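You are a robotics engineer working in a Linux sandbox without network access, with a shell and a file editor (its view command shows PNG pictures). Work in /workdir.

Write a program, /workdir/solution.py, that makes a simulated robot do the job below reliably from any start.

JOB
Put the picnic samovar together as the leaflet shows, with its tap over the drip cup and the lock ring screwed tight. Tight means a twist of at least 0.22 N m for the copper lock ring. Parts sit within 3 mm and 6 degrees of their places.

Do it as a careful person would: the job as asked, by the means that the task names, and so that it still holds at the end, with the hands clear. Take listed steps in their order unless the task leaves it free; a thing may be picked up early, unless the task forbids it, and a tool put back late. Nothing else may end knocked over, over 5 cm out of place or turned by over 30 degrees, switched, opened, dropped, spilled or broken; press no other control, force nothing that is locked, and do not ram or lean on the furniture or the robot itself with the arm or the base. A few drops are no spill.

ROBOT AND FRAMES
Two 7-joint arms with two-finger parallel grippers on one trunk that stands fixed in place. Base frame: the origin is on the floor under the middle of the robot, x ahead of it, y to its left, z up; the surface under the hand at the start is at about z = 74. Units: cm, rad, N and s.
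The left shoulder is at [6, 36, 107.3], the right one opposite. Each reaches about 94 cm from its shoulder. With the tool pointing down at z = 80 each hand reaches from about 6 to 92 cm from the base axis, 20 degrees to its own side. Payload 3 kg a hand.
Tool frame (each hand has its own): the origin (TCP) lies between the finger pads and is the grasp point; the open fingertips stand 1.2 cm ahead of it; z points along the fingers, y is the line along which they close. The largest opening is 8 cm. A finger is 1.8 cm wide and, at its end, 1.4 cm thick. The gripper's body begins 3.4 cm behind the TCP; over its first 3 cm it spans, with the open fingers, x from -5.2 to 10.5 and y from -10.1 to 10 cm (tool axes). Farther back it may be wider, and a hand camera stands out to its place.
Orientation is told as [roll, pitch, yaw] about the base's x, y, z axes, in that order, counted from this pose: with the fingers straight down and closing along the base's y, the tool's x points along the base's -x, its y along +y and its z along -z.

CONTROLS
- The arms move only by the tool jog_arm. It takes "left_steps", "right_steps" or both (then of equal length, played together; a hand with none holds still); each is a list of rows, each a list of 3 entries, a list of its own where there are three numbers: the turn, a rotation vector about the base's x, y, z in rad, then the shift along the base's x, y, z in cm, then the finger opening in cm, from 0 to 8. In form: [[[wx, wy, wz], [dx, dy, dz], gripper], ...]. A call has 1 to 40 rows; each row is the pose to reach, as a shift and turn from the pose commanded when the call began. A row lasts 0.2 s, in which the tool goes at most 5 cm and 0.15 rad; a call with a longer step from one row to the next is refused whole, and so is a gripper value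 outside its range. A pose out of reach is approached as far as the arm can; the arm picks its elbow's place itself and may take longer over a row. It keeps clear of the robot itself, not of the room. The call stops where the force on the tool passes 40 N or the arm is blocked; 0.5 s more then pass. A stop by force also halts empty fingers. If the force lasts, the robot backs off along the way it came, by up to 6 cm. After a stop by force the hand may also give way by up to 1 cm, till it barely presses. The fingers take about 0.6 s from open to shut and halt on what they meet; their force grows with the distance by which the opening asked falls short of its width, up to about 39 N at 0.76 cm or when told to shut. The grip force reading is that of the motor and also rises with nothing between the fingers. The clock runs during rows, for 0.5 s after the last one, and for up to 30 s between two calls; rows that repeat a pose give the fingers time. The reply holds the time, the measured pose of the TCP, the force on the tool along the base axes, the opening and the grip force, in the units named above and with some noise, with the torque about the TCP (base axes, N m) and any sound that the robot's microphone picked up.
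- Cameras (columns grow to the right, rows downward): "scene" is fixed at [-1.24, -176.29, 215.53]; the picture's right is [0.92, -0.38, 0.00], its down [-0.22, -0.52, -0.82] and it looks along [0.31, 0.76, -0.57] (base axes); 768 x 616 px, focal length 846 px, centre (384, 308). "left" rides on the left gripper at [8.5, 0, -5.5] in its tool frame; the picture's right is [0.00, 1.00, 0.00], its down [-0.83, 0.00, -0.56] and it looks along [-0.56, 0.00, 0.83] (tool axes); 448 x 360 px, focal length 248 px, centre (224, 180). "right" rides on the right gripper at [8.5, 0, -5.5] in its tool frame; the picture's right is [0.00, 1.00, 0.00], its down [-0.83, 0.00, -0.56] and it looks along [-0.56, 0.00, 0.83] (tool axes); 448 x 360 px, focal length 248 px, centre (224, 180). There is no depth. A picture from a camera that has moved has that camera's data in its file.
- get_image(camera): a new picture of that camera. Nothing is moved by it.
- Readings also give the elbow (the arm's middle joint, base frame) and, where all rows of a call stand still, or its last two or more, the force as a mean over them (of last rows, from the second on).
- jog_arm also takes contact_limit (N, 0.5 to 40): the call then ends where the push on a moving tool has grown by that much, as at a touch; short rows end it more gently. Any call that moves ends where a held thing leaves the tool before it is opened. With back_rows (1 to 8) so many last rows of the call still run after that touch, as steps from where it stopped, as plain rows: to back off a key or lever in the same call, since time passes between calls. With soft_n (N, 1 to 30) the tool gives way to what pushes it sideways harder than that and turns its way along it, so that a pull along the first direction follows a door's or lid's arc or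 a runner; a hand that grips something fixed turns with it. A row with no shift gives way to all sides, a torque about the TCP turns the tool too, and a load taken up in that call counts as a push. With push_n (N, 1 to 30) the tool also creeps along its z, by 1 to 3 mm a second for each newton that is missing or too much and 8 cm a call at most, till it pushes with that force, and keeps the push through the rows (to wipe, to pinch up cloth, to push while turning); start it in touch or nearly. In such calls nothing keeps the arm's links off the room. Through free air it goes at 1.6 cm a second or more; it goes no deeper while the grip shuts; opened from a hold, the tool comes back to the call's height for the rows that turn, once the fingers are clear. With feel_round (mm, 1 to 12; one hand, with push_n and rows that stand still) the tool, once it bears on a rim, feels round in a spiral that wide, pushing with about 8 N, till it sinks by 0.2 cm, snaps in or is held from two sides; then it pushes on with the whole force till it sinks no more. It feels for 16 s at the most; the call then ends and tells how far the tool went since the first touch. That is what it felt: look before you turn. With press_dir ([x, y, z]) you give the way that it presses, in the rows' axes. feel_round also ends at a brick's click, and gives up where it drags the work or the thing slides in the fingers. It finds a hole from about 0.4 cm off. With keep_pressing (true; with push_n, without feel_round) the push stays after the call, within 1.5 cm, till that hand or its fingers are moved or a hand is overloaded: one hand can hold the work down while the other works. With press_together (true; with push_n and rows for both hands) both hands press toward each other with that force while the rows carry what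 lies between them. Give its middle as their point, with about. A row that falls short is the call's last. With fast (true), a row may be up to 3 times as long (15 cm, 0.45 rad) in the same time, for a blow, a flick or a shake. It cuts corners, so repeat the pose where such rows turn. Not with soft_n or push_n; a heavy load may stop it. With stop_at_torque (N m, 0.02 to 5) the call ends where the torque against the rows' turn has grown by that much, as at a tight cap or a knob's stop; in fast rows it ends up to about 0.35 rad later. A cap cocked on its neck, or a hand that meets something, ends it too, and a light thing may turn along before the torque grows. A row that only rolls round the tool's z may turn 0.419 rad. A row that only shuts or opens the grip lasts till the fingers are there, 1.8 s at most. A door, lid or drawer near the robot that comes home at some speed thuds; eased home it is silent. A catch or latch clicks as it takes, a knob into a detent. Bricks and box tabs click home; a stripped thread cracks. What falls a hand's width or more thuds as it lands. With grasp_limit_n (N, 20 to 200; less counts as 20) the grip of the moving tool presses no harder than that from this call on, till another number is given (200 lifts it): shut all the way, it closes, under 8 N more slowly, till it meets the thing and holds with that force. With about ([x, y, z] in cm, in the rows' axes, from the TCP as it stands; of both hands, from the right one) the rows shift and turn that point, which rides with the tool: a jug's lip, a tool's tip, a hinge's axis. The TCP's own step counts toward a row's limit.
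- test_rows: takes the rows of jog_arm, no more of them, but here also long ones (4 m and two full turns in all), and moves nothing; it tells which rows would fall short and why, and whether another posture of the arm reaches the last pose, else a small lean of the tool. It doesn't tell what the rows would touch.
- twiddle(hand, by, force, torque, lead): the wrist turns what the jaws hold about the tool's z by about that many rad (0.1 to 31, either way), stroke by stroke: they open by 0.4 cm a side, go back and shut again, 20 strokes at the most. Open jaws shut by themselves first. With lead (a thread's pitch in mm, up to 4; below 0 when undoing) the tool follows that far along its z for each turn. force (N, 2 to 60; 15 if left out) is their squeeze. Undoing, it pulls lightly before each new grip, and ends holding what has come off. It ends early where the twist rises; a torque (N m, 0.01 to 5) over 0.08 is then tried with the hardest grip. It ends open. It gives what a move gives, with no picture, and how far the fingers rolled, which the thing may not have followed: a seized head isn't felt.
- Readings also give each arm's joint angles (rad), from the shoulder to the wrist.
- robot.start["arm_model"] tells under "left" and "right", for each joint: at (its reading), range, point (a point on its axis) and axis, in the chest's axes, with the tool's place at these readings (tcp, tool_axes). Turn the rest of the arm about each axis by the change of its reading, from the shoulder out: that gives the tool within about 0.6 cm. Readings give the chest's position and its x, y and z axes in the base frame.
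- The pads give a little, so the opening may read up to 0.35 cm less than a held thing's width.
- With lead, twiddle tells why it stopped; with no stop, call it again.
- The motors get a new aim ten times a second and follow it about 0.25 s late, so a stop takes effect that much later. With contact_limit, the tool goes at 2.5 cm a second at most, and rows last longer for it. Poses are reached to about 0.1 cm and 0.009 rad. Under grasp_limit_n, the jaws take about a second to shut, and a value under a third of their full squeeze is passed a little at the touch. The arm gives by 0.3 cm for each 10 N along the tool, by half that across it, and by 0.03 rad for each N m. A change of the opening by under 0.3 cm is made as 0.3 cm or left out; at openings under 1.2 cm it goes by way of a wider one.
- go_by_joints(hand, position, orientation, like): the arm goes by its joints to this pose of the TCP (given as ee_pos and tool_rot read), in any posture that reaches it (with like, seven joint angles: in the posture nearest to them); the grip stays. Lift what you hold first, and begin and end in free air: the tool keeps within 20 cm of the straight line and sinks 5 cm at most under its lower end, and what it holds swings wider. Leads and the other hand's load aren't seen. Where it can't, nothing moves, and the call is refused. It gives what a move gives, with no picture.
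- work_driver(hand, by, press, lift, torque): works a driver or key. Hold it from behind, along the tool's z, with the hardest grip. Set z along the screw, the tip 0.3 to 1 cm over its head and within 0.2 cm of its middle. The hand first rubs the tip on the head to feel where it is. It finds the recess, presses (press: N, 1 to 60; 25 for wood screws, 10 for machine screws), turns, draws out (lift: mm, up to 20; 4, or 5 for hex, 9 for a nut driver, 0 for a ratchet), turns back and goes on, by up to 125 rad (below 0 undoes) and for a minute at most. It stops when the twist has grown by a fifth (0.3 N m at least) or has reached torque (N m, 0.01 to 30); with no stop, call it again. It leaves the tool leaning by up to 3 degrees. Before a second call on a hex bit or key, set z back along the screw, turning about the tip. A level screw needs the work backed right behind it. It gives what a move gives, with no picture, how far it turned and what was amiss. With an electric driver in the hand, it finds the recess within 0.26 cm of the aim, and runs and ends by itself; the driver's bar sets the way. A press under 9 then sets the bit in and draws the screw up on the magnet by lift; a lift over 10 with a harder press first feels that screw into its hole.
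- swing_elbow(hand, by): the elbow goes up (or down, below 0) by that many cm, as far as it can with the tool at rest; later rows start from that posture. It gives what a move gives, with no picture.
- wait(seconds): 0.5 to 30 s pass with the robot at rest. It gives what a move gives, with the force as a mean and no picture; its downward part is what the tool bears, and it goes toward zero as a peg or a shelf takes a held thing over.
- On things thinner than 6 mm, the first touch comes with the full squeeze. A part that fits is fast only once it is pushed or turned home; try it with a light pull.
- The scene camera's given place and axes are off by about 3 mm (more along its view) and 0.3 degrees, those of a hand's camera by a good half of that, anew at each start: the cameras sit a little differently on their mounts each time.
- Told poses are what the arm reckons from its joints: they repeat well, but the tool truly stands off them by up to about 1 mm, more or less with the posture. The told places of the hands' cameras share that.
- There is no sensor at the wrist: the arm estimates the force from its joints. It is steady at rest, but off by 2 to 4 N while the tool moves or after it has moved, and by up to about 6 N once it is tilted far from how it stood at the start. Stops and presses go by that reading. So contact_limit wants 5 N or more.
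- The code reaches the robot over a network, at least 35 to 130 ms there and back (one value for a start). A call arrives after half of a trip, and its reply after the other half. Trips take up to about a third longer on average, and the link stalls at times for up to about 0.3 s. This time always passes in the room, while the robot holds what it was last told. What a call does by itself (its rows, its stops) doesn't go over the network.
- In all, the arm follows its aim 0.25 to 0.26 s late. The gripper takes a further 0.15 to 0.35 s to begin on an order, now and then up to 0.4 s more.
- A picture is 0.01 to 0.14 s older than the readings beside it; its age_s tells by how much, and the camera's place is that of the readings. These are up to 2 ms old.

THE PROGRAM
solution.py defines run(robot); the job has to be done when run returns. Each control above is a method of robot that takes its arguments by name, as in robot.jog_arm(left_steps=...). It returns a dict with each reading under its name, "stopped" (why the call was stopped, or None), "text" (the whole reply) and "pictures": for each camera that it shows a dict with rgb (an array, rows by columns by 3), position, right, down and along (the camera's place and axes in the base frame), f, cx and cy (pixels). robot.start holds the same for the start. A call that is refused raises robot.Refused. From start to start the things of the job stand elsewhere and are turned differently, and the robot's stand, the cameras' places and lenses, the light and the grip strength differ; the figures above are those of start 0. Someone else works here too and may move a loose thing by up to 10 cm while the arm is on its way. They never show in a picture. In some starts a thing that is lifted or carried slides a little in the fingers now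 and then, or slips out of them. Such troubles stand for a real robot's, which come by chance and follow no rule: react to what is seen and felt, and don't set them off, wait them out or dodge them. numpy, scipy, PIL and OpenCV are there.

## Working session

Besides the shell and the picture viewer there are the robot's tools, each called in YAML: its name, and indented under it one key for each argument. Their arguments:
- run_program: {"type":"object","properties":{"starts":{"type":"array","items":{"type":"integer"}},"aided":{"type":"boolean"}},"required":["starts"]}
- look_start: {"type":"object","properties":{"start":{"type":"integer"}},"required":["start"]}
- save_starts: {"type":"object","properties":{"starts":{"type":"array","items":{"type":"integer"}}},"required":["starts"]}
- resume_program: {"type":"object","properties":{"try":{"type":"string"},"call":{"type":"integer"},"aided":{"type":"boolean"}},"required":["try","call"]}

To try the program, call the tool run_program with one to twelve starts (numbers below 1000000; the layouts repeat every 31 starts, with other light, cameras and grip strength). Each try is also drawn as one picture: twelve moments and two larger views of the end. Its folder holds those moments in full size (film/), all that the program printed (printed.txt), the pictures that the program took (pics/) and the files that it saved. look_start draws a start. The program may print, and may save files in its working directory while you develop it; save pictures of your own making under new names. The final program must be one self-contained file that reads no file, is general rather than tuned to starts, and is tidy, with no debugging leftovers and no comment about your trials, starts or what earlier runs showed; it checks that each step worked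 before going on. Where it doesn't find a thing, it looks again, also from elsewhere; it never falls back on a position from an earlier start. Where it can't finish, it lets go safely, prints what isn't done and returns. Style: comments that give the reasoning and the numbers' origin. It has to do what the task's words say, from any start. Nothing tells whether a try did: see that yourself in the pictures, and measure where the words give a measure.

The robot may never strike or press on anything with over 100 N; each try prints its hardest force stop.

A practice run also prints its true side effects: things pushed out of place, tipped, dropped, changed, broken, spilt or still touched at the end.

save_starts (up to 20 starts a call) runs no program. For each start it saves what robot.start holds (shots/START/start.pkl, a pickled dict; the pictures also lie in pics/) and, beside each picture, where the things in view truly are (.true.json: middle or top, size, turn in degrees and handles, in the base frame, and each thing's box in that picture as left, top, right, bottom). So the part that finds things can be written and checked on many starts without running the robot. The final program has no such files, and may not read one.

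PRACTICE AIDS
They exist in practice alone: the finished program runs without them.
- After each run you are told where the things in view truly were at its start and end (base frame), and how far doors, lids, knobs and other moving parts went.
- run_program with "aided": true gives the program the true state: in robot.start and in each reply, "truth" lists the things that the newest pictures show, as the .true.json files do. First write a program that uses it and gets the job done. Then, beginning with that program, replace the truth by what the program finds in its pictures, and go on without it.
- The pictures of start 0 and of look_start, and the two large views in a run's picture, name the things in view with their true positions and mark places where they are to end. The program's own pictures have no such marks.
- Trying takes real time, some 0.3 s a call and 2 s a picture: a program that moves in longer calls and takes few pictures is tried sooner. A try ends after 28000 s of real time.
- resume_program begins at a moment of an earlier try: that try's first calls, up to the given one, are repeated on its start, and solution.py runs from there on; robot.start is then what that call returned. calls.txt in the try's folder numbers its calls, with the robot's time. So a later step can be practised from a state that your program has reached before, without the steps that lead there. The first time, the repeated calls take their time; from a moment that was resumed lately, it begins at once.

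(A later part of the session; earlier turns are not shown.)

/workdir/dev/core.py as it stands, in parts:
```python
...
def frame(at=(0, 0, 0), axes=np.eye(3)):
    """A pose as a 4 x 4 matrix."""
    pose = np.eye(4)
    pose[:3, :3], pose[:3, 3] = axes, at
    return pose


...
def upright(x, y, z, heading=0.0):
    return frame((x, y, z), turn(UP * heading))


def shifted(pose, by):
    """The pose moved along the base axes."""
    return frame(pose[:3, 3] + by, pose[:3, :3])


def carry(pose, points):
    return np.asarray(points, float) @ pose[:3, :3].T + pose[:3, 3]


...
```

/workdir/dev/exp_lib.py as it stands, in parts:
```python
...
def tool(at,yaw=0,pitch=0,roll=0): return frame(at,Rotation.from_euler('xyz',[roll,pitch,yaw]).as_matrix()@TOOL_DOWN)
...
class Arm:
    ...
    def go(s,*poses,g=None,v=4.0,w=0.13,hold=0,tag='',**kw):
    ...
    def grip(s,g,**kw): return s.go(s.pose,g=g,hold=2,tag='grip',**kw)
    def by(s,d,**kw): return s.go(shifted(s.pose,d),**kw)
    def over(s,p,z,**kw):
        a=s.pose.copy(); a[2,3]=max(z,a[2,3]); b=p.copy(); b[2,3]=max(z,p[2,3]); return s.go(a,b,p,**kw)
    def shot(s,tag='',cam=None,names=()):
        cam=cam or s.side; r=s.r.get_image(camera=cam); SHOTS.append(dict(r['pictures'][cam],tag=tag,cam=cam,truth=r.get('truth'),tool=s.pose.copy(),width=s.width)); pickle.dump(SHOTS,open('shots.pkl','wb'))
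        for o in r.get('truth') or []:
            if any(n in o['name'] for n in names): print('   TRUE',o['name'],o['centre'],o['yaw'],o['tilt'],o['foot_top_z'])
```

```bash
cd /workdir && cat dev/ba.py && sed -n '/^def run/,$p' solution.py
```

```text
import sys; sys.path.append('dev')
from fitdims import *
import fitdims as F
import scipy.sparse as sp
def grads(rgb):
    im=cv2.GaussianBlur(rgb.astype(np.float32),(0,0),0.7)
    return cv2.Sobel(im,cv2.CV_32F,1,0,ksize=3)/8,cv2.Sobel(im,cv2.CV_32F,0,1,ksize=3)/8
for s in S: s['g']=grads(s['rgb'])
def match(s,uv,n,reach):
    t=np.arange(-reach-0.5,reach+0.51,0.5,dtype=np.float32); q=(uv[:,None]+t[:,None]*n[:,None]).astype(np.float32)
    gx,gy=(cv2.remap(g,q[...,0],q[...,1],cv2.INTER_CUBIC) for g in s['g'])
    a=np.linalg.norm(gx*n[:,None,:1]+gy*n[:,None,1:],axis=2); b=np.linalg.norm(gy*n[:,None,:1]-gx*n[:,None,1:],axis=2)
    pk=(a[:,1:-1]>=a[:,:-2])&(a[:,1:-1]>a[:,2:])&(a[:,1:-1]>2*b[:,1:-1])
    sc=pk*a[:,1:-1]*np.exp(-0.5*(t[1:-1]/(0.6*reach))**2); k=sc.argmax(1)+1; i=np.arange(len(k))
    l,m,r=a[i,k-1],a[i,k],a[i,k+1]
    off=t[k]+0.25*(l-r)/np.minimum(l-2*m+r,-1e-6)
    w=(sc.max(1)>0)*m**2/(m**2+12**2)
    return np.where(w>0,off,0),w
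names=list(POSE)
def run(iters,shape=False,lens=False,views=False):
    idx={}; n=0
    def add(k,m,sig):
        nonlocal n; idx[k]=np.arange(n,n+m); n+=m; prior.extend(np.broadcast_to(sig,m))
    prior=[]
    for c in CAL:
        if len(CAL[c])==6: CAL[c]=np.r_[CAL[c],0,0]
        add(c,8,[1,1,1,.1,.1,.1]+([.1,.1] if lens else [1e-7]*2))
    for nm in names: add(nm,4,[5,5,1e-4,1])
    for i in range(62): add(i,6,[.15]*3+[.002]*3 if views else 1e-6)
    for nm in names:
        for j,so in enumerate(SHAPES[nm].solids): add((nm,j),2*len(so.corners)+5,0.1 if shape else 1e-6)
    prior=np.array(prior)
    for reach in iters:
        H=np.diag(1/prior**2); g=np.zeros(n); stat={}
        for i,s in enumerate(S[:62]):
            T=camT(s); x=CAL[s['cam']]
            for nm in names:
                mid=carry(POSE[nm],SHAPES[nm].middle); uvm,dm=proj(T,mid[None])
                if not(5<dm[0]<30 and 30<uvm[0,0]<418 and 20<uvm[0,1]<300): continue
                eye=carry(inverse(POSE[nm]),T[:3,3])
                for j,so in enumerate(SHAPES[nm].solids):
                    p,w,pr=so.edges(eye)
                    if not len(p): continue
                    X=carry(POSE[nm],p); c=carry(inverse(T),X); nrm=c[:,:2]/c[:,2:]; r2=(nrm**2).sum(1,keepdims=True)
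                    uv=nrm*248*(1+x[6]+x[7]*r2)+[223.5,179.5]
                    ok=(uv>6).all(1)&(uv<[442,354]).all(1)&~((uv[:,1]>240)&((uv[:,0]<140)|(uv[:,0]>310)))&(c[:,2]>4)
                    key=(i,nm,j,len(p))
                    ok&=~SHAPES[nm].hides(p,eye)
                    for o in names:
                        if o!=nm and ok.any(): B=inverse(POSE[o]); ok[ok]=~SHAPES[o].hides(carry(B,X[ok]),carry(B,T[:3,3]))
                    if nm=='key': ok&=p[:,2]>1.3
                    if not ok.any(): continue
                    p,w,X,c,uv,nrm,r2=p[ok],w[ok],X[ok],c[ok],uv[ok],nrm[ok],r2[ok]
                    wc=w@POSE[nm][:3,:3].T@T[:3,:3]; d=wc[:,:2]-nrm*wc[:,2:]; ln=np.linalg.norm(d,axis=1); nn=unit(d)[:,::-1]*[1,-1]
                    off,wt=match(s,uv,nn,reach); wt=wt*np.minimum(ln,1)/(1+(off/(0.25*reach))**2)
                    Jc=248*np.c_[nn,-(nn*nrm).sum(1)]/c[:,2:]; Jw=Jc@T[:3,:3].T
                    Jcam=np.c_[-Jc,np.cross(Jc,c)]
                    Jp=np.c_[Jw,np.cross(X-POSE[nm][:3,3],Jw)[:,2]]
                    loc=carry(inverse(so.pose),p); Jl=Jw@POSE[nm][:3,:3]@so.pose[:3,:3]; m=len(so.corners)
                    if so.span is None: rr=np.hypot(loc[:,0],loc[:,1]); ab=np.c_[rr,loc[:,2]]; Jab=np.c_[(Jl[:,:2]*loc[:,:2]).sum(1)/rr,Jl[:,2]]
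                    else: ab=loc[:,:2]; Jab=Jl[:,:2]
                    tt=np.clip(((ab[:,None]-so.corners)*so.sides).sum(2)/(so.sides**2).sum(1),0,1); k=np.linalg.norm(so.corners+tt[...,None]*so.sides-ab[:,None],axis=2).argmin(1); a=np.arange(len(k)); tt=tt[a,k]
                    Js=np.zeros((len(k),m,2)); Js[a,k]+=Jab*(1-tt)[:,None]; Js[a,(k+1)%m]+=Jab*tt[:,None]
                    ex=np.zeros((len(k),5))
                    if so.span is not None:
                        u=(loc[:,2]-so.span[0])/(so.span[1]-so.span[0]); ex[:,0]=Jl[:,2]*(1-u); ex[:,1]=Jl[:,2]*u
                    elif j>0 and nm!='cover':
                        ex[:,2:]=Jw@POSE[nm][:3,:3]
                        if np.allclose(so.pose[:3,:3],np.eye(3)): ex[:,4]=0
                    J=np.c_[Jcam,248*(nn*nrm).sum(1),248*(nn*nrm*r2).sum(1),Jp,Jcam,Js.reshape(len(k),-1),ex]; ii=np.r_[idx[s['cam']],idx[nm],idx[i],idx[nm,j]]
                    W=wt/1.0**2
                    H[np.ix_(ii,ii)]+=J.T@(J*W[:,None]); g[ii]+=J.T@(W*off)
                    stat.setdefault(nm,[]).extend(np.abs(off[wt>0.05]))
        for i in range(62):
            if views: g[idx[i]]-=S[i].get('dv',np.zeros(6))/prior[idx[i]]**2
        d=np.linalg.solve(H,g); C=np.sqrt(np.diag(np.linalg.inv(H)))
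        for c in CAL: CAL[c]=CAL[c]+d[idx[c]]
        for i in range(62): S[i]['dv']=S[i].get('dv',0)+d[idx[i]]
        for nm in names:
            e=d[idx[nm]]; POSE[nm]=upright(*(POSE[nm][:3,3]+e[:3]),heading_of(POSE[nm])+(e[3] if nm in('foot','tank','key','pot','drawer') else 0))
        if shape:
            for nm in names:
                new=[]
                for j,so in enumerate(SHAPES[nm].solids):
                    e=d[idx[nm,j]]; co=so.corners+e[:-5].reshape(-1,2)
                    if so.span is None: co[so.corners[:,0]==0,0]=0
                    q=Solid(co,None if so.span is None else tuple(np.array(so.span)+e[-5:-3]),shifted(so.pose,e[-3:]),so.colour); q.sig=C[idx[nm,j]]; q.first=getattr(so,'first',so); new.append(q)
                SHAPES[nm]=Shape(*new)
        print(reach,{k:round(float(np.median(v)),2) for k,v in stat.items()},flush=True)
    if views: print('view shifts rms',np.sqrt((np.array([d[idx[i]] for i in range(62)])**2).mean(0)))
    for c in CAL: print(c,np.round(CAL[c],4).tolist())
    for nm in names: print(nm,POSE[nm][:3,3],round(np.degrees(heading_of(POSE[nm])),2))
def report():
    for nm in names:
        for j,so in enumerate(SHAPES[nm].solids):
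            if not np.allclose(so.pose[:3,:3],np.eye(3)) and nm!='key':
                print(nm,j,'rod',so.pose[:3,3],carry(so.pose,[0,0,so.corners[:,1].max()]),so.corners[1:3,0]); continue
            sg=so.sig[:-5].reshape(-1,2).max(1)
            print(nm,j,' '.join(f"({a:.2f},{b:.2f}){'?' if q>0.04 else ''}" for (a,b),q in zip(so.corners,sg)),'' if so.span is None else np.array(so.span),so.pose[:3,3])
if __name__=='__main__':
    exec(sys.argv[1])
def run(robot):
    L,R=Arm(robot,'left'),Arm(robot,'right')
    psi=np.radians(-2.6); foot=upright(76.22,-0.2,74,psi)
    L.go(tool([55,30,100]))
    R.over(tool([76.22,-0.2,83],0,-0.1),95); R.go(tool([76.22,-0.2,79.8],0,-0.1),v=1.5,hold=1,tag='at foot'); R.grip(0); R.shot('foot held')
    R.by([-3.5,-5,0],v=1,tag='drag',contact_limit=20); R.shot('dragged',names=['foot']); R.grip(8); R.by([0,0,8]); R.shot('foot',names=['foot'])
    foot=shifted(foot,[-3.5,-5,0])
    def put(A,name,at,yaw,h,wopen,dst,yaw2,safe,pitch=0,names=(),hover=1.5,over=0.6):
        A.over(tool([at[0],at[1],74.6+h+4],yaw,pitch),safe,g=wopen,tag='hover'); A.shot(name+' hover')
        A.go(tool([at[0],at[1],74.6+h],yaw,pitch),v=1.5,hold=1,tag='at '+name); A.grip(0); A.shot(name+' held')
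        A.by([0,0,3],v=1,hold=3,tag='lift'); A.shot(name+' lifted',names=names)
        p=tool(dst+[0,0,h+hover],yaw2,pitch); A.over(p,safe,v=3,hold=1,tag='over'); A.go(p,hold=2,tag='fix'); A.shot(name+' over',names=names)
        A.go(shifted(p,[0,0,-hover-over]),v=0.25,contact_limit=6,tag='down'); print('   bottom at',A.pose[2,3]-h-74); A.shot(name+' down',names=names)
        A.grip(wopen); A.by([0,0,5],v=2); A.shot(name+' placed',names=names+['foot'])
    put(R,'drawer',[0,0],0,0,0,None,0,0) if False else None
    # drawer
    dr=upright(63.40,-32.88,74.6,np.radians(3.1)); G=tool([0,-1.75,1.45],np.pi/2,-0.12)
    R.over(shifted(dr@G,[0,0,5]),90,g=4); R.shot('drawer hover'); R.go(dr@G,v=1.5,hold=1,tag='at drawer'); R.grip(0); R.by([0,0,3],v=1,hold=3,tag='lift'); R.shot('drawer lifted',names=['drawer'])
    p=foot@frame((0.1,-3.85-7.3,0.42))@G; R.over(p,81,v=3,hold=1); R.go(p,hold=2,tag='fix'); R.shot('drawer before',names=['drawer'])
    R.go(foot@frame((0.1,-3.85-1.2,0.42))@G,v=0.4,contact_limit=6,tag='insert'); R.shot('drawer in',names=['drawer','foot'])
    R.grip(3); R.go(foot@frame((0.1,-3.85-4,0.42))@G,v=1); R.grip(0)
    R.go(foot@frame((0.1,-3.85-1.9+0.3,0.42))@G,v=0.25,contact_limit=6,tag='push'); R.shot('pushed',names=['drawer','foot']); R.go(foot@frame((0.1,-3.85-4,3))@G,v=1); R.shot('drawer',names=['drawer','foot'])
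    R.over(tool([50,-35,100]),95,g=8)
    ax=carry(foot,[0.1,0,0])
    put(L,'cup',[64.18,27.03],0,2.3,7.6,carry(foot,[-10.87,0,0.3]),0,88,names=['cup'])
    put(L,'grate',[73.55,19.85],0.9,2.3,4,ax+[0,0,4.55],0,95,names=['grate'],hover=2.5)
    put(L,'tank',[80.79,32.21],0,14.3,6.5,ax+[0,0,5.0],psi+np.radians(1.1),100,names=['tank'],hover=3)
    L.over(tool([60,20,105]),105); L.shot('all',names=['tank','foot','cup','grate','drawer'])
```

```bash
cd /workdir && cat dev/core.py dev/exp_lib.py > solution.py && cat >> solution.py <<'EOF'
def run(robot):
    L,R=Arm(robot,'left'),Arm(robot,'right')
    psi=np.radians(-2.6); foot=upright(76.25,-0.16,74,psi)
    L.go(tool([55,30,100]))
    def put(A,name,at,yaw,h,wopen,dst,yaw2,safe,pitch=0,names=(),hover=1.5,over=0.8,release=True):
        A.over(tool([at[0],at[1],74.6+h+4],yaw,pitch),safe,g=wopen,tag='hover'); A.shot(name+' hover')
        A.go(tool([at[0],at[1],74.6+h],yaw,pitch),v=1.5,hold=1,tag='at '+name); A.go(tool([at[0],at[1],74.6+h],yaw,pitch),hold=1,tag='at '+name); A.grip(0); A.shot(name+' held')
        A.by([0,0,3],v=1,hold=3,tag='lift'); A.shot(name+' lifted',names=names)
        p=tool(dst+[0,0,h+hover],yaw2,pitch); A.over(p,safe,v=3,hold=1,tag='over'); A.go(p,hold=2,tag='fix'); A.shot(name+' over',names=names)
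        A.go(shifted(p,[0,0,-hover-over]),v=0.25,contact_limit=6,tag='down'); print('   bottom at',A.pose[2,3]-h-74); A.shot(name+' down',names=names)
        if release:
            A.grip(wopen); A.by([0,0,5],v=2); A.shot(name+' placed',names=names+['foot'])
    # drawer
    dr=upright(63.40,-32.88,74.6,np.radians(3.1)); G=tool([0,-1.75,1.45],np.pi/2,-0.12)
    R.over(shifted(dr@G,[0,0,5]),90,g=4); R.shot('drawer hover'); R.go(dr@G,v=1.5,hold=1,tag='at drawer'); R.grip(0); R.by([0,0,3],v=1,hold=3,tag='lift'); R.shot('drawer lifted',names=['drawer'])
    p=foot@frame((0.0,-3.85-7.3,0.42))@G; R.over(p,81,v=3,hold=1); R.go(p,hold=2,tag='fix'); R.shot('drawer before',names=['drawer'])
    R.go(foot@frame((0.0,-3.85-1.2,0.42))@G,v=0.4,contact_limit=6,tag='insert'); R.shot('drawer in',names=['drawer','foot'])
    R.grip(3); R.go(foot@frame((0.0,-3.85-4.5,0.42))@G,v=1); R.grip(0); R.shot('drawer left',names=['drawer','foot'])
    R.go(foot@frame((0.0,-3.85-1.9+0.3,0.42))@G,v=0.25,contact_limit=6,tag='push'); R.shot('pushed',names=['drawer','foot']); R.go(foot@frame((0.0,-3.85-4,3))@G,v=1); R.shot('drawer',names=['drawer','foot'])
    R.over(tool([50,-35,100]),95,g=8)
    ax=carry(foot,[0.0,0,0])
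    put(L,'cup',[64.18,27.03],0,2.3,7.6,carry(foot,[-10.98,0,0.3]),0,88,names=['cup'])
    put(L,'grate',[73.55,19.85],0.9,2.3,4,ax+[0,0,4.55],0,95,names=['grate'],hover=2.5)
    put(L,'tank',[80.79,32.21],0,14.3,6.5,ax+[0,0,5.0],psi+np.radians(1.1),102,names=['tank'],hover=3)
    tz=L.pose[2,3]-5-14.3; print('tank z',tz)
    L.over(tool([60,20,105]),105); L.shot('all',names=['tank','foot','cup','grate','drawer'])
    sock=carry(foot,[-8.51,0,0]); sock[2]=tz+2.6
    put(L,'key',[64.53,20.04],0,4.2,5,sock,psi,100,pitch=-0.25,names=['key'],hover=3)
    L.over(tool([55,30,105]),105)
    ax[2]=tz
    put(R,'lid',[82.39,-40.37],0,2.7,7.5,ax+[0,0,10.6],0,106,names=['lid'],hover=6.5)
    R.over(tool([55,-30,105]),105)
    put(L,'ring',[64.04,35.55],0,1.3,7.5,ax+[0,0,13.2],0,106,names=['ring'],hover=3.5,release=False)
EOF
```

```text
(no output)
```

run_program:
  starts: [0]
  aided: true

```text
start 0: the program ran to its end; ended at 169 s after 118 calls; force stops 3, the hardest at 64 N; side effects: none; picture: runs/007_start0/film.png
truly, at the start (base frame, cm): samovar foot middle [72.1, 0.0, 77.0], turned -93.0 degrees; ash drawer middle [63.3, -31.0, 75.6], turned -87.0 degrees; samovar tank middle [77.9, 32.2, 82.5], turned -91.0 degrees; iron grate middle [73.6, 19.8, 76.0], turned -91.0 degrees; samovar ring lid middle [82.3, -40.5, 75.9], turned -87.0 degrees; tap key middle [64.6, 20.0, 77.2], turned -91.0 degrees; brass drip cup middle [64.2, 27.0, 75.9], turned -91.0 degrees; samovar crown middle [72.4, -43.0, 76.1], turned -87.0 degrees; blue china cover middle [63.9, -43.0, 76.1], turned -87.0 degrees; blue china pot middle [76.1, -28.6, 77.5], turned -87.0 degrees; copper lock ring middle [64.1, 35.5, 75.2], turned -91.0 degrees; samovar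 tank tray middle [74.7, 28.3, 74.9], turned -91.0 degrees; china teapot tray middle [73.5, -35.0, 74.7], turned -87.0 degrees
truly, at the end (base frame, cm): samovar foot middle [75.0, 44.2, 81.2], turned -51.0 degrees; ash drawer middle [80.0, 44.7, 81.7], turned -51.0 degrees; samovar tank middle [85.3, 39.2, 83.0], turned -32.0 degrees; iron grate middle [76.1, -0.4, 75.4], turned -146.0 degrees; samovar ring lid middle [76.4, -0.6, 75.3], turned -86.0 degrees; tap key middle [67.8, 0.2, 76.6], turned -93.0 degrees; brass drip cup middle [64.7, 38.8, 77.0], turned 19.0 degrees; samovar crown middle [72.4, -43.0, 76.1], turned -87.0 degrees; blue china cover middle [63.9, -43.0, 76.1], turned -87.0 degrees; blue china pot middle [76.2, -28.6, 77.5], turned -87.0 degrees; copper lock ring middle [61.1, 35.7, 75.7], turned -68.0 degrees; samovar tank tray middle [73.1, 28.2, 74.9], turned -92.0 degrees; samovar leaflet middle [106.0, -11.1, 87.3], turned -80.0 degrees
]
   TRUE samovar ring lid [76.4, -0.6, 75.3] -86.0 0 [74.0, 76.6]
           r 151.0 [76.11, -0.29, 103.93] [0.004, -0.002, 0.005] F [-3.4, 1.0, -1.4] T [-0.07, -0.31, 0.11] w 7.53 0.0  ['stops so far: 3, the hardest at 64 N']
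hover      l 153.8 [64.18, 35.5, 79.97] [-0.002, 0.0, -0.001] F [-0.1, -1.5, 1.2] T [0.16, 0.04, 0.03] w 7.48 0.1  ['stops so far: 3, the hardest at 64 N']
at ring    l 155.3 [64.13, 35.42, 76.61] [0.014, -0.012, -0.003] F [-1.2, -3.1, 16.5] T [0.77, -0.18, 0.02] w 7.48 0.3  ['stops so far: 3, the hardest at 64 N']
at ring    l 156.2 [64.24, 35.4, 76.57] [0.021, -0.008, 0.002] F [-4.3, -5.5, 31.3] T [1.54, -0.3, -0.01] w 7.5 0.9  ['stops so far: 3, the hardest at 64 N']
grip       l 158.0 [64.72, 35.53, 76.69] [0.016, -0.016, 0.003] F [9.1, -2.8, 26.2] T [1.08, -0.25, 0.1] w 4.68 36.5  ['stops so far: 3, the hardest at 64 N']
lift       l 159.7 [63.79, 35.66, 78.01] [-0.015, 0.016, 0.002] F [0.4, -1.0, -0.4] T [0.11, 0.08, 0.02] w 0.0 28.9 stopped in row 6 (left hand): the held thing left the tool; the commanded pose is now the measured one ['stops so far: 3, the hardest at 64 N', 'stopped in row 6 (left hand): the held thing left the tool; the commanded pose is now the measured one']
   TRUE samovar ring lid [76.4, -0.6, 75.3] -86.0 0 [74.0, 76.6]
   TRUE copper lock ring [61.1, 35.7, 75.7] -69.0 12 [74.3, 77.1]
over       l 165.9 [72.14, 11.89, 105.94] [-0.019, 0.0, 0.0] F [-3.4, 5.1, 0.6] T [-0.53, -0.33, -0.19] w 0.0 28.4  ['stops so far: 3, the hardest at 64 N']
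fix        l 166.7 [72.15, 11.84, 105.93] [-0.023, -0.002, -0.002] F [-3.6, 5.3, 0.3] T [-0.54, -0.37, -0.2] w 0.0 28.3  ['stops so far: 3, the hardest at 64 N']
   TRUE samovar ring lid [76.4, -0.6, 75.3] -86.0 0 [74.0, 76.6]
   TRUE copper lock ring [61.1, 35.7, 75.7] -68.0 11 [74.3, 77.1]
down       l 168.8 [72.1, 11.61, 105.74] [-0.021, 0.0, -0.004] F [0.3, -1.4, -1.0] T [0.22, 0.0, 0.09] w 0.0 28.5 stopped in row 3 (left hand): the force on the tool changed by as much as was asked (hand on the other arm); the commanded pose now lies on the row's line, as far along as the tool got ['stops so far: 3, the hardest at 64 N', "stopped in row 3 (left hand): the force on the tool changed by as much as was asked (hand on the other arm); the commanded pose now lies on the row's line, as far along as the tool got"]
   bottom at 30.439999999999998
   TRUE samovar ring lid [76.4, -0.6, 75.3] -86.0 0 [74.0, 76.6]
   TRUE copper lock ring [61.1, 35.7, 75.7] -68.0 11 [74.3, 77.1]
```

```bash
cd /workdir && cut -c1-220 runs/007_start0/printed.txt | head -120
```

```text
           l 1.0 [54.96, 29.99, 99.97] [-0.002, -0.001, 0.0] F [0.3, -1.6, -0.6] T [0.15, 0.07, 0.17] w 8.01 0.1  
           r 5.3 [63.57, -34.55, 81.07] [0.0, -0.12, 1.623] F [-3.2, 0.6, 1.6] T [-0.22, -0.31, 0.19] w 4.0 0.2  
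at drawer  r 6.9 [63.4, -34.68, 76.0] [0.002, -0.12, 1.623] F [-3.2, 0.1, 0.2] T [-0.1, -0.14, 0.11] w 4.0 0.1  
grip       r 8.5 [63.4, -34.68, 76.0] [0.0, -0.12, 1.623] F [-3.2, 0.2, 0.0] T [-0.18, -0.19, 0.12] w 1.2 39.3  
lift       r 10.2 [63.37, -34.66, 79.0] [0.002, -0.119, 1.623] F [-3.7, 2.1, -0.9] T [-0.47, -0.16, 0.0] w 1.2 39.0  
   TRUE ash drawer [63.1, -31.0, 78.6] -87.0 0 [77.6, 79.6]
           r 13.4 [75.7, -13.03, 75.9] [-0.003, -0.124, 1.532] F [-4.1, -0.2, -0.8] T [-0.22, -0.53, 0.14] w 1.2 39.0  
fix        r 14.6 [75.64, -13.1, 75.9] [0.0, -0.115, 1.524] F [-3.9, -0.4, 0.3] T [-0.13, -0.35, 0.1] w 1.2 38.9  
   TRUE ash drawer [75.8, -9.4, 75.5] -93.0 0 [74.4, 76.5]
insert     r 18.4 [75.98, -6.91, 75.84] [-0.002, -0.122, 1.524] F [-2.6, -0.4, -0.6] T [-0.07, -0.39, -0.01] w 1.2 39.1  
   TRUE samovar foot [72.1, 0.0, 77.0] -93.0 0 [74.0, 80.0]
   TRUE ash drawer [76.2, -3.2, 75.5] -93.0 0 [74.4, 76.5]
grip       r 19.8 [75.98, -6.89, 75.84] [-0.002, -0.122, 1.524] F [-2.5, -0.4, 0.1] T [-0.04, -0.38, 0.0] w 3.0 0.1  
           r 21.1 [75.73, -10.25, 75.91] [-0.003, -0.122, 1.524] F [-3.6, 2.0, -0.9] T [-0.32, -0.25, 0.1] w 3.0 0.0  
grip       r 22.7 [75.79, -10.32, 75.9] [0.005, -0.126, 1.524] F [-2.9, 0.7, -0.2] T [-0.1, -0.24, 0.0] w 0.0 30.4  
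   TRUE samovar foot [72.1, 0.0, 77.0] -93.0 0 [74.0, 80.0]
   TRUE ash drawer [76.2, -3.2, 75.4] -93.0 0 [74.4, 76.4]
push       r 25.7 [75.9, -8.01, 75.86] [0.0, -0.115, 1.524] F [-3.9, -0.7, 0.0] T [-0.07, -0.35, 0.09] w 0.0 30.3 stopped in row 12 (right hand): the force on the tool changed by as much as was asked; the commanded pose 
   TRUE samovar foot [72.1, 0.0, 77.0] -93.0 0 [74.0, 80.0]
   TRUE ash drawer [76.2, -2.4, 75.4] -93.0 0 [74.4, 76.4]
           r 27.1 [75.79, -9.73, 78.41] [0.0, -0.115, 1.524] F [-2.8, 0.6, -2.2] T [-0.3, -0.25, 0.1] w 0.0 29.7  
   TRUE samovar foot [72.1, 0.0, 77.0] -93.0 0 [74.0, 80.0]
   TRUE ash drawer [76.2, -2.4, 75.4] -93.0 0 [74.4, 76.4]
           r 31.3 [50.02, -35.0, 100.05] [-0.004, -0.003, 0.0] F [-4.4, 0.6, 0.4] T [-0.34, -0.51, 0.01] w 7.95 0.1  
hover      l 33.3 [64.15, 27.07, 80.92] [0.0, 0.002, -0.002] F [-1.2, -0.2, 1.0] T [-0.06, -0.01, 0.09] w 7.59 0.1  
at cup     l 34.7 [64.24, 27.01, 76.89] [0.0, 0.0, -0.002] F [0.1, -1.0, 0.4] T [0.09, 0.01, 0.09] w 7.59 0.0  
at cup     l 35.6 [64.16, 27.08, 76.92] [0.0, 0.0, -0.002] F [0.3, -0.9, 0.3] T [0.12, 0.06, 0.06] w 7.59 0.1  
grip       l 37.7 [64.15, 27.07, 76.9] [0.0, 0.0, 0.005] F [0.5, -0.9, 0.4] T [0.11, 0.09, -0.01] w 5.6 38.8  
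lift       l 39.5 [64.15, 27.09, 79.91] [0.0, 0.0, 0.005] F [0.0, -0.9, -1.1] T [0.05, -0.06, -0.06] w 5.6 39.0  
   TRUE brass drip cup [64.2, 27.0, 78.9] -91.0 0 [77.6, 80.2]
over       l 43.5 [65.27, 0.29, 78.11] [0.0, 0.0, -0.002] F [0.4, -1.3, -0.7] T [0.13, 0.07, 0.17] w 5.6 38.7  
fix        l 44.6 [65.27, 0.3, 78.11] [0.002, 0.002, -0.002] F [0.3, -1.4, -0.8] T [0.14, 0.05, 0.16] w 5.6 39.1  
   TRUE brass drip cup [65.3, 0.2, 77.1] -92.0 0 [75.8, 78.4]
down       l 47.0 [65.31, 0.36, 76.68] [0.002, 0.002, -0.002] F [0.7, -1.6, 0.2] T [0.17, 0.21, -0.03] w 5.6 38.9 stopped in row 9 (left hand): the force on the tool changed by as much as was asked; the commanded pose no
   bottom at 0.38000000000000966
   TRUE brass drip cup [65.3, 0.3, 75.7] -92.0 0 [74.4, 77.0]
grip       l 48.6 [65.31, 0.36, 76.68] [0.002, 0.002, 0.0] F [0.6, -1.6, 0.4] T [0.16, 0.23, -0.03] w 7.59 0.1  
           l 49.8 [65.29, 0.35, 81.61] [0.002, 0.002, -0.002] F [-0.6, -0.8, -0.2] T [0.05, -0.06, 0.11] w 7.59 0.1  
   TRUE samovar foot [72.1, 0.0, 77.0] -93.0 0 [74.0, 80.0]
   TRUE brass drip cup [65.3, 0.3, 75.7] -92.0 0 [74.4, 77.0]
hover      l 53.4 [73.56, 19.91, 81.04] [-0.003, -0.004, 0.902] F [-0.5, -1.9, 1.7] T [0.06, -0.06, 0.03] w 3.98 0.1  
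at grate   l 54.8 [73.51, 19.79, 76.83] [0.0, -0.002, 0.9] F [-0.4, -1.1, 0.8] T [0.03, 0.15, 0.19] w 3.98 0.0  
at grate   l 55.8 [73.56, 19.86, 76.96] [0.0, -0.002, 0.9] F [-0.3, -1.5, 0.3] T [0.08, 0.16, 0.18] w 3.98 0.0  
grip       l 57.3 [73.56, 19.86, 76.95] [0.0, -0.002, 0.9] F [-0.4, -1.7, 0.3] T [0.09, 0.14, 0.18] w 1.12 38.9  
lift       l 59.1 [73.58, 19.88, 79.86] [0.0, -0.002, 0.9] F [0.3, -1.1, -0.4] T [0.14, 0.09, -0.02] w 1.12 39.4  
   TRUE iron grate [73.6, 19.8, 78.9] -91.0 0 [77.5, 80.3]
over       l 63.3 [76.2, -0.17, 83.36] [0.002, 0.002, 0.002] F [-0.2, -1.6, 0.1] T [0.09, 0.07, -0.21] w 1.12 38.8  
fix        l 64.5 [76.3, -0.2, 83.38] [0.002, 0.002, 0.002] F [-0.4, -1.6, -0.4] T [0.13, 0.03, -0.11] w 1.12 38.8  
   TRUE iron grate [76.3, -0.3, 82.5] -143.0 0 [81.0, 83.9]
down       l 67.8 [76.36, -0.21, 80.93] [0.002, 0.002, 0.002] F [0.5, -1.5, 0.2] T [0.16, 0.14, -0.02] w 1.12 39.0 stopped in row 14 (left hand): the force on the tool changed by as much as was asked; the commanded pose 
   bottom at 4.63000000000001
   TRUE iron grate [76.3, -0.3, 80.0] -143.0 0 [78.6, 81.4]
grip       l 73.8 [76.27, -0.14, 80.9] [0.002, 0.002, 0.0] F [0.9, -2.8, -0.4] T [0.25, 0.17, -0.05] w 2.32 0.0  
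           l 75.0 [76.29, -0.16, 85.45] [0.002, -0.002, 0.002] F [1.0, -1.4, -14.3] T [0.09, 0.04, 0.08] w 2.32 0.1  
   TRUE samovar foot [72.0, 0.0, 81.5] -93.0 0 [78.4, 84.6]
   TRUE iron grate [76.2, -0.3, 84.5] -143.0 0 [83.1, 85.9]
hover      l 79.3 [81.16, 32.28, 97.17] [-0.011, -0.023, -0.006] F [-3.2, -2.8, -2.6] T [0.09, 0.33, 0.23] w 2.32 0.0 stopped in row 17 (left hand): the force on the tool passed its limit at 40 N (the readings are from a
at tank    l 80.6 [81.57, 32.25, 97.15] [-0.014, -0.04, -0.005] F [-2.1, -0.7, -2.7] T [0.07, -0.17, 0.23] w 2.32 0.1 stopped in row 4 (left hand): the force on the tool passed its limit at 48 N (the readings are from af
at tank    l 81.6 [81.61, 32.27, 97.1] [-0.016, -0.044, -0.003] F [-4.4, -1.2, 3.3] T [-0.41, 0.37, -0.05] w 2.32 0.0 stopped in row 3 (left hand): the force on the tool passed its limit at 64 N (the readings are from af
grip       l 83.1 [81.68, 32.26, 97.06] [-0.016, -0.044, -0.003] F [1.0, -1.5, 1.1] T [0.0, 0.09, 0.07] w 1.18 38.4  ['stops so far: 3, the hardest at 64 N']
lift       l 85.0 [81.68, 32.25, 99.97] [-0.016, -0.044, -0.003] F [-0.2, -2.0, -1.3] T [0.16, 0.13, 0.01] w 1.18 38.8  ['stops so far: 3, the hardest at 64 N']
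   TRUE samovar tank [77.9, 32.2, 82.5] -92.0 0 [74.6, 90.4]
   TRUE samovar tank tray [74.7, 28.3, 74.9] -91.0 0 [74.0, 75.8]
over       l 88.5 [76.22, -0.18, 96.29] [0.005, -0.002, -0.031] F [-0.3, -1.6, -0.7] T [0.0, 0.01, -0.15] w 1.18 38.8  ['stops so far: 3, the hardest at 64 N']
fix        l 89.7 [76.26, -0.1, 96.33] [-0.003, 0.002, -0.023] F [-0.7, -1.7, -0.6] T [0.03, -0.01, -0.12] w 1.18 38.8  ['stops so far: 3, the hardest at 64 N']
   TRUE samovar tank [77.9, 32.2, 82.5] -92.0 0 [74.6, 90.4]
   TRUE samovar tank tray [74.7, 28.3, 74.9] -91.0 0 [74.0, 75.8]
down       l 93.5 [76.23, -0.19, 92.46] [0.005, 0.0, -0.022] F [0.1, -1.7, -0.6] T [0.08, 0.03, 0.04] w 1.18 38.7  ['stops so far: 3, the hardest at 64 N']
   bottom at 4.159999999999997
   TRUE samovar tank [77.9, 32.2, 82.5] -92.0 0 [74.6, 90.4]
   TRUE samovar tank tray [74.7, 28.3, 74.9] -91.0 0 [74.0, 75.8]
grip       l 95.3 [76.24, -0.19, 92.51] [0.005, -0.002, -0.022] F [0.0, -1.7, 0.2] T [0.1, 0.01, 0.02] w 6.5 0.1  ['heard: thud', 'stops so far: 3, the hardest at 64 N']
           l 96.5 [76.22, -0.21, 97.42] [0.005, -0.002, -0.022] F [-0.2, -1.9, 0.8] T [0.05, 0.05, -0.09] w 6.5 0.0  ['stops so far: 3, the hardest at 64 N']
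   TRUE samovar foot [77.2, 32.6, 93.4] -96.0 0 [90.4, 96.4]
   TRUE samovar tank [77.9, 32.2, 82.5] -92.0 0 [74.6, 90.4]
   TRUE samovar tank tray [74.7, 28.3, 74.9] -91.0 0 [74.0, 75.8]
tank z 78.12
           l 97.5 [76.08, -0.12, 103.14] [0.003, -0.004, -0.023] F [-0.5, -2.2, -0.8] T [0.18, -0.09, -0.13] w 6.5 0.1  ['stops so far: 3, the hardest at 64 N']
   TRUE samovar foot [77.2, 32.6, 93.4] -96.0 0 [90.4, 96.4]
   TRUE ash drawer [81.2, 30.0, 91.8] -95.0 0 [90.8, 92.8]
   TRUE samovar tank [77.9, 32.2, 82.5] -92.0 0 [74.6, 90.4]
   TRUE iron grate [76.1, -0.4, 75.4] -146.0 0 [74.0, 76.8]
   TRUE brass drip cup [70.4, 33.2, 92.1] -94.0 0 [90.8, 93.4]
   TRUE samovar tank tray [74.7, 28.3, 74.9] -91.0 0 [74.0, 75.8]
hover      l 101.9 [64.54, 20.02, 82.78] [-0.003, -0.25, -0.002] F [-0.2, -2.7, 0.4] T [0.18, 0.07, -0.04] w 5.01 0.0  ['stops so far: 3, the hardest at 64 N']
at key     l 103.3 [64.48, 20.08, 78.78] [-0.002, -0.25, -0.002] F [1.0, -1.9, 0.7] T [0.2, 0.11, 0.12] w 5.01 0.0  ['stops so far: 3, the hardest at 64 N']
at key     l 104.2 [64.58, 20.03, 78.79] [0.007, -0.251, 0.005] F [0.2, -2.2, 0.3] T [0.18, -0.01, 0.18] w 5.01 0.0  ['stops so far: 3, the hardest at 64 N']
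grip       l 105.8 [64.6, 20.02, 78.8] [0.005, -0.253, 0.005] F [0.2, -2.0, 0.4] T [0.14, 0.04, 0.15] w 2.46 38.6  ['stops so far: 3, the hardest at 64 N']
lift       l 107.6 [64.57, 20.03, 81.84] [0.005, -0.253, 0.005] F [-0.6, -2.5, -1.5] T [0.12, -0.18, 0.06] w 2.46 39.1  ['stops so far: 3, the hardest at 64 N']
   TRUE tap key [64.6, 20.0, 80.2] -90.0 1 [77.6, 82.8]
over       l 112.2 [67.74, 0.22, 87.95] [0.002, -0.246, -0.046] F [0.1, -1.4, 0.3] T [0.14, 0.03, 0.05] w 2.46 39.9  ['stops so far: 3, the hardest at 64 N']
fix        l 113.3 [67.74, 0.22, 87.93] [0.002, -0.246, -0.046] F [0.2, -1.5, 0.2] T [0.14, 0.05, 0.04] w 2.46 39.3  ['stops so far: 3, the hardest at 64 N']
   TRUE tap key [67.7, 0.2, 86.3] -93.0 1 [83.7, 88.9]
down       l 117.2 [67.77, 0.21, 84.09] [-0.002, -0.255, -0.045] F [0.5, -1.9, 0.3] T [0.04, 0.19, 0.04] w 2.46 39.1  ['stops so far: 3, the hardest at 64 N']
   bottom at 5.890000000000001
   TRUE tap key [67.8, 0.1, 82.5] -93.0 1 [79.9, 85.1]
grip       l 118.8 [67.77, 0.2, 84.08] [-0.002, -0.255, -0.045] F [0.5, -2.1, 0.6] T [0.06, 0.18, 0.04] w 4.98 0.2  ['stops so far: 3, the hardest at 64 N']
           l 119.9 [67.73, 0.28, 89.01] [-0.002, -0.253, -0.045] F [0.5, -2.1, -0.5] T [0.34, 0.07, 0.16] w 4.98 0.0  ['stops so far: 3, the hardest at 64 N']
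   TRUE samovar foot [77.2, 32.6, 93.4] -96.0 0 [90.4, 96.4]
   TRUE tap key [67.8, 0.2, 76.6] -93.0 0 [74.0, 79.2]
           l 123.3 [55.0, 30.05, 105.04] [-0.002, -0.002, 0.0] F [0.7, -1.6, 0.1] T [0.16, 0.02, 0.07] w 4.98 0.1  ['stops so far: 3, the hardest at 64 N']
hover      r 127.7 [82.42, -40.39, 81.23] [0.003, 0.0, 0.002] F [-2.8, -0.3, 0.5] T [0.04, -0.24, 0.04] w 7.45 0.1  ['stops so far: 3, the hardest at 64 N']
at lid     r 129.1 [82.34, -40.33, 77.37] [-0.003, 0.004, 0.002] F [-3.8, -0.4, -0.7] T [-0.14, -0.38, 0.13] w 7.45 0.0  ['stops so far: 3, the hardest at 64 N']
at lid     r 130.0 [82.38, -40.36, 77.29] [0.0, -0.007, 0.002] F [-3.0, -0.4, 0.1] T [-0.02, -0.32, 0.2] w 7.45 0.1  ['stops so far: 3, the hardest at 64 N']
grip       r 131.8 [82.45, -40.35, 77.4] [-0.004, -0.005, 0.002] F [-4.0, 0.0, 4.4] T [-0.14, -0.16, 0.13] w 4.93 39.2  ['stops so far: 3, the hardest at 64 N']
lift       r 133.6 [82.34, -40.36, 80.28] [0.0, -0.005, 0.002] F [-3.1, 0.5, -1.9] T [-0.17, -0.09, 0.17] w 4.93 39.1  ['stops so far: 3, the hardest at 64 N']
   TRUE samovar ring lid [82.2, -40.5, 78.8] -87.0 0 [77.5, 80.1]
over       r 138.8 [76.6, -2.56, 105.98] [0.004, 0.0, -0.004] F [-2.6, 0.4, -1.5] T [-0.08, -0.37, 0.01] w 4.93 38.6  ['stops so far: 3, the hardest at 64 N']
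fix        r 140.4 [76.28, -0.2, 97.95] [-0.005, 0.0, -0.004] F [-3.4, 0.4, -0.2] T [-0.11, -0.36, 0.17] w 4.93 38.7  ['stops so far: 3, the hardest at 64 N']
   TRUE samovar ring lid [76.2, -0.3, 96.4] -87.0 1 [95.1, 97.8]
down       r 147.0 [76.21, -0.2, 90.64] [0.003, -0.002, 0.007] F [-3.2, -1.2, -0.9] T [-0.01, -0.18, 0.12] w 4.93 39.4  ['stops so far: 3, the hardest at 64 N']
   bottom at 13.939999999999998
   TRUE samovar ring lid [76.1, -0.3, 89.1] -86.0 1 [87.7, 90.5]
grip       r 148.6 [76.22, -0.2, 90.64] [0.003, -0.002, 0.007] F [-2.8, -1.0, 0.7] T [-0.04, -0.24, 0.11] w 7.53 0.2  ['heard: thud', 'stops so far: 3, the hardest at 64 N']
           r 149.8 [76.21, -0.23, 95.54] [0.003, 0.0, 0.007] F [-2.5, -0.9, -0.5] T [-0.01, -0.37, 0.12] w 7.53 0.1  ['stops so far: 3, the hardest at 64 N']
   TRUE samovar foot [77.2, 32.6, 93.4] -96.0 0 [90.4, 96.4]
   TRUE samovar ring lid [76.4, -0.6, 75.3] -86.0 0 [74.0, 76.6]
           r 151.0 [76.11, -0.29, 103.93] [0.004, -0.002, 0.005] F [-3.4, 1.0, -1.4] T [-0.07, -0.31, 0.11] w 7.53 0.0  ['stops so far: 3, the hardest at 64 N']
hover      l 153.8 [64.18, 35.5, 79.97] [-0.002, 0.0, -0.001] F [-0.1, -1.5, 1.2] T [0.16, 0.04, 0.03] w 7.48 0.1  ['stops so far: 3, the hardest at 64 N']
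at ring    l 155.3 [64.13, 35.42, 76.61] [0.014, -0.012, -0.003] F [-1.2, -3.1, 16.5] T [0.77, -0.18, 0.02] w 7.48 0.3  ['stops so far: 3, the hardest at 64 N']
```

View /workdir/runs/007_start0/film.png

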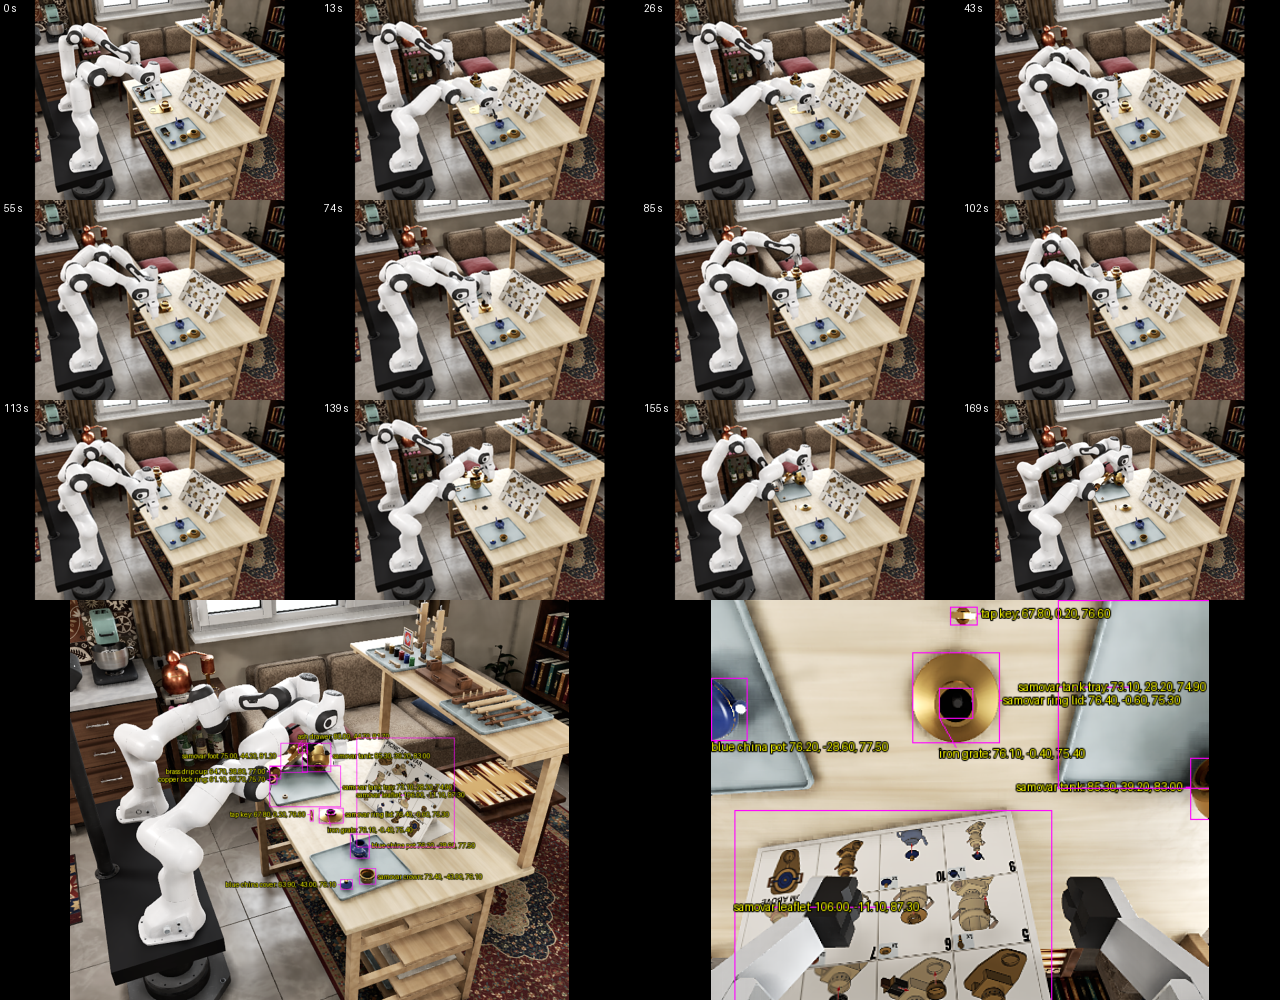

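```bash
cd /workdir && sed -i "s/put(L,'grate',\[73.55,19.85\],0.9,2.3,4,/put(L,'grate',[73.55,19.85],0.9,2.85,2.0,/; s/R.over(tool(\[55,-30,105\]),105)/R.over(tool([45,-40,105]),105)/; s/L.over(tool(\[55,30,105\]),105)/L.over(tool([45,40,105]),105)/" solution.py && grep -n "grate'" solution.py
```

```text
371:    put(L,'grate',[73.55,19.85],0.9,2.85,2.0,ax+[0,0,4.55],0,95,names=['grate'],hover=2.5)
374:    L.over(tool([60,20,105]),105); L.shot('all',names=['tank','foot','cup','grate','drawer'])
```

run_program:
  starts: [0]
  aided: true

```text
start 0: the program ran to its end; ended at 165 s after 118 calls; force stops 0; side effects: picnic samovar ring is still touched; picture: runs/008_start0/film.png
truly, at the start (base frame, cm): samovar foot middle [72.1, 0.0, 77.0], turned -93.0 degrees; ash drawer middle [63.3, -31.0, 75.6], turned -87.0 degrees; samovar tank middle [77.9, 32.2, 82.5], turned -91.0 degrees; iron grate middle [73.6, 19.8, 76.0], turned -91.0 degrees; samovar ring lid middle [82.3, -40.5, 75.9], turned -87.0 degrees; tap key middle [64.6, 20.0, 77.2], turned -91.0 degrees; brass drip cup middle [64.2, 27.0, 75.9], turned -91.0 degrees; samovar crown middle [72.4, -43.0, 76.1], turned -87.0 degrees; blue china cover middle [63.9, -43.0, 76.1], turned -87.0 degrees; blue china pot middle [76.1, -28.6, 77.5], turned -87.0 degrees; copper lock ring middle [64.1, 35.5, 75.2], turned -91.0 degrees; samovar tank tray middle [74.7, 28.3, 74.9], turned -91.0 degrees; china teapot tray middle [73.5, -35.0, 74.7], turned -87.0 degrees
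truly, at the end (base frame, cm): samovar foot middle [72.1, 0.0, 77.0], turned -93.0 degrees; ash drawer middle [76.1, -2.3, 75.4], turned -93.0 degrees; samovar tank middle [73.4, -0.1, 87.1], turned -93.0 degrees; samovar ring lid middle [76.3, -0.3, 91.2], turned -86.0 degrees; tap key middle [67.8, 0.2, 84.4], turned -93.0 degrees; brass drip cup middle [65.3, 0.3, 75.7], turned -91.0 degrees; samovar crown middle [72.4, -43.0, 76.1], turned -87.0 degrees; blue china cover middle [63.9, -43.0, 76.1], turned -87.0 degrees; blue china pot middle [76.1, -28.6, 77.5], turned -87.0 degrees; copper lock ring middle [72.2, 11.5, 105.0], turned -91.0 degrees; samovar tank tray middle [74.7, 28.3, 74.9], turned -91.0 degrees; samovar leaflet middle [106.0, -11.1, 87.3], turned -80.0 degrees
 tool got ["stopped in row 29 (right hand): the force on the tool changed by as much as was asked; the commanded pose now lies on the row's line, as far along as the tool got"]
   bottom at 16.0
   TRUE samovar ring lid [76.3, -0.2, 91.2] -86.0 0 [89.9, 92.5]
grip       r 144.1 [76.29, -0.14, 92.69] [0.0, 0.0, 0.002] F [-3.5, 0.5, 0.9] T [-0.06, -0.33, 0.18] w 7.53 0.0  
           r 145.3 [76.24, -0.14, 97.66] [-0.001, 0.0, 0.002] F [-2.5, 0.7, 0.1] T [-0.17, -0.27, -0.04] w 7.53 0.1  
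   TRUE samovar foot [72.1, 0.0, 77.0] -93.0 0 [74.0, 80.0]
   TRUE samovar ring lid [76.3, -0.3, 91.2] -86.0 0 [89.9, 92.5]
           r 146.4 [76.02, -0.24, 103.73] [0.0, -0.002, 0.0] F [-2.2, 0.0, -1.7] T [-0.08, -0.01, 0.0] w 7.53 0.1  
hover      l 149.6 [64.13, 35.48, 79.92] [-0.002, 0.002, 0.002] F [0.0, -0.9, 0.1] T [-0.15, -0.09, -0.06] w 7.48 0.0  
at ring    l 150.9 [64.02, 35.64, 75.9] [-0.002, 0.002, 0.002] F [0.4, -1.1, -0.6] T [0.15, 0.13, 0.15] w 7.48 0.0  
at ring    l 152.0 [64.01, 35.51, 75.89] [0.007, -0.002, -0.007] F [0.2, -1.3, -0.5] T [0.14, 0.17, 0.16] w 7.48 0.1  
grip       l 153.6 [64.01, 35.52, 75.89] [0.005, -0.002, -0.007] F [0.0, -1.3, -0.1] T [0.18, 0.18, 0.15] w 5.57 38.9  
lift       l 155.4 [64.04, 35.5, 78.92] [0.005, -0.002, -0.007] F [-0.1, -1.1, -1.5] T [0.07, 0.2, 0.1] w 5.57 39.2  
   TRUE samovar ring lid [76.3, -0.3, 91.2] -86.0 0 [89.9, 92.5]
   TRUE copper lock ring [64.1, 35.5, 78.2] -91.0 0 [77.6, 78.8]
over       l 162.0 [72.2, 11.84, 105.89] [-0.016, -0.014, -0.004] F [-3.3, 5.2, -0.4] T [-0.44, -0.13, -0.27] w 5.57 38.6  
fix        l 162.9 [72.19, 11.85, 105.91] [-0.014, -0.014, -0.004] F [-3.7, 5.2, -0.3] T [-0.44, -0.16, -0.3] w 5.57 39.0  
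   TRUE samovar ring lid [76.3, -0.3, 91.2] -86.0 0 [89.9, 92.5]
   TRUE copper lock ring [72.2, 11.7, 105.2] -91.0 1 [104.5, 105.9]
down       l 165.0 [72.15, 11.57, 105.76] [-0.009, -0.009, -0.005] F [-1.8, -1.1, -2.2] T [0.14, -0.13, -0.26] w 5.57 39.3 stopped in row 3 (left hand): the force on the tool changed by as much as was asked (hand on the other arm); the commanded pose now lies on the row's line, as far along as the tool got ["stopped in row 3 (left hand): the force on the tool changed by as much as was asked (hand on the other arm); the commanded pose now lies on the row's line, as far along as the tool got"]
   bottom at 30.460000000000008
   TRUE samovar ring lid [76.3, -0.3, 91.2] -86.0 0 [89.9, 92.5]
   TRUE copper lock ring [72.2, 11.5, 105.0] -91.0 1 [104.4, 105.7]
```

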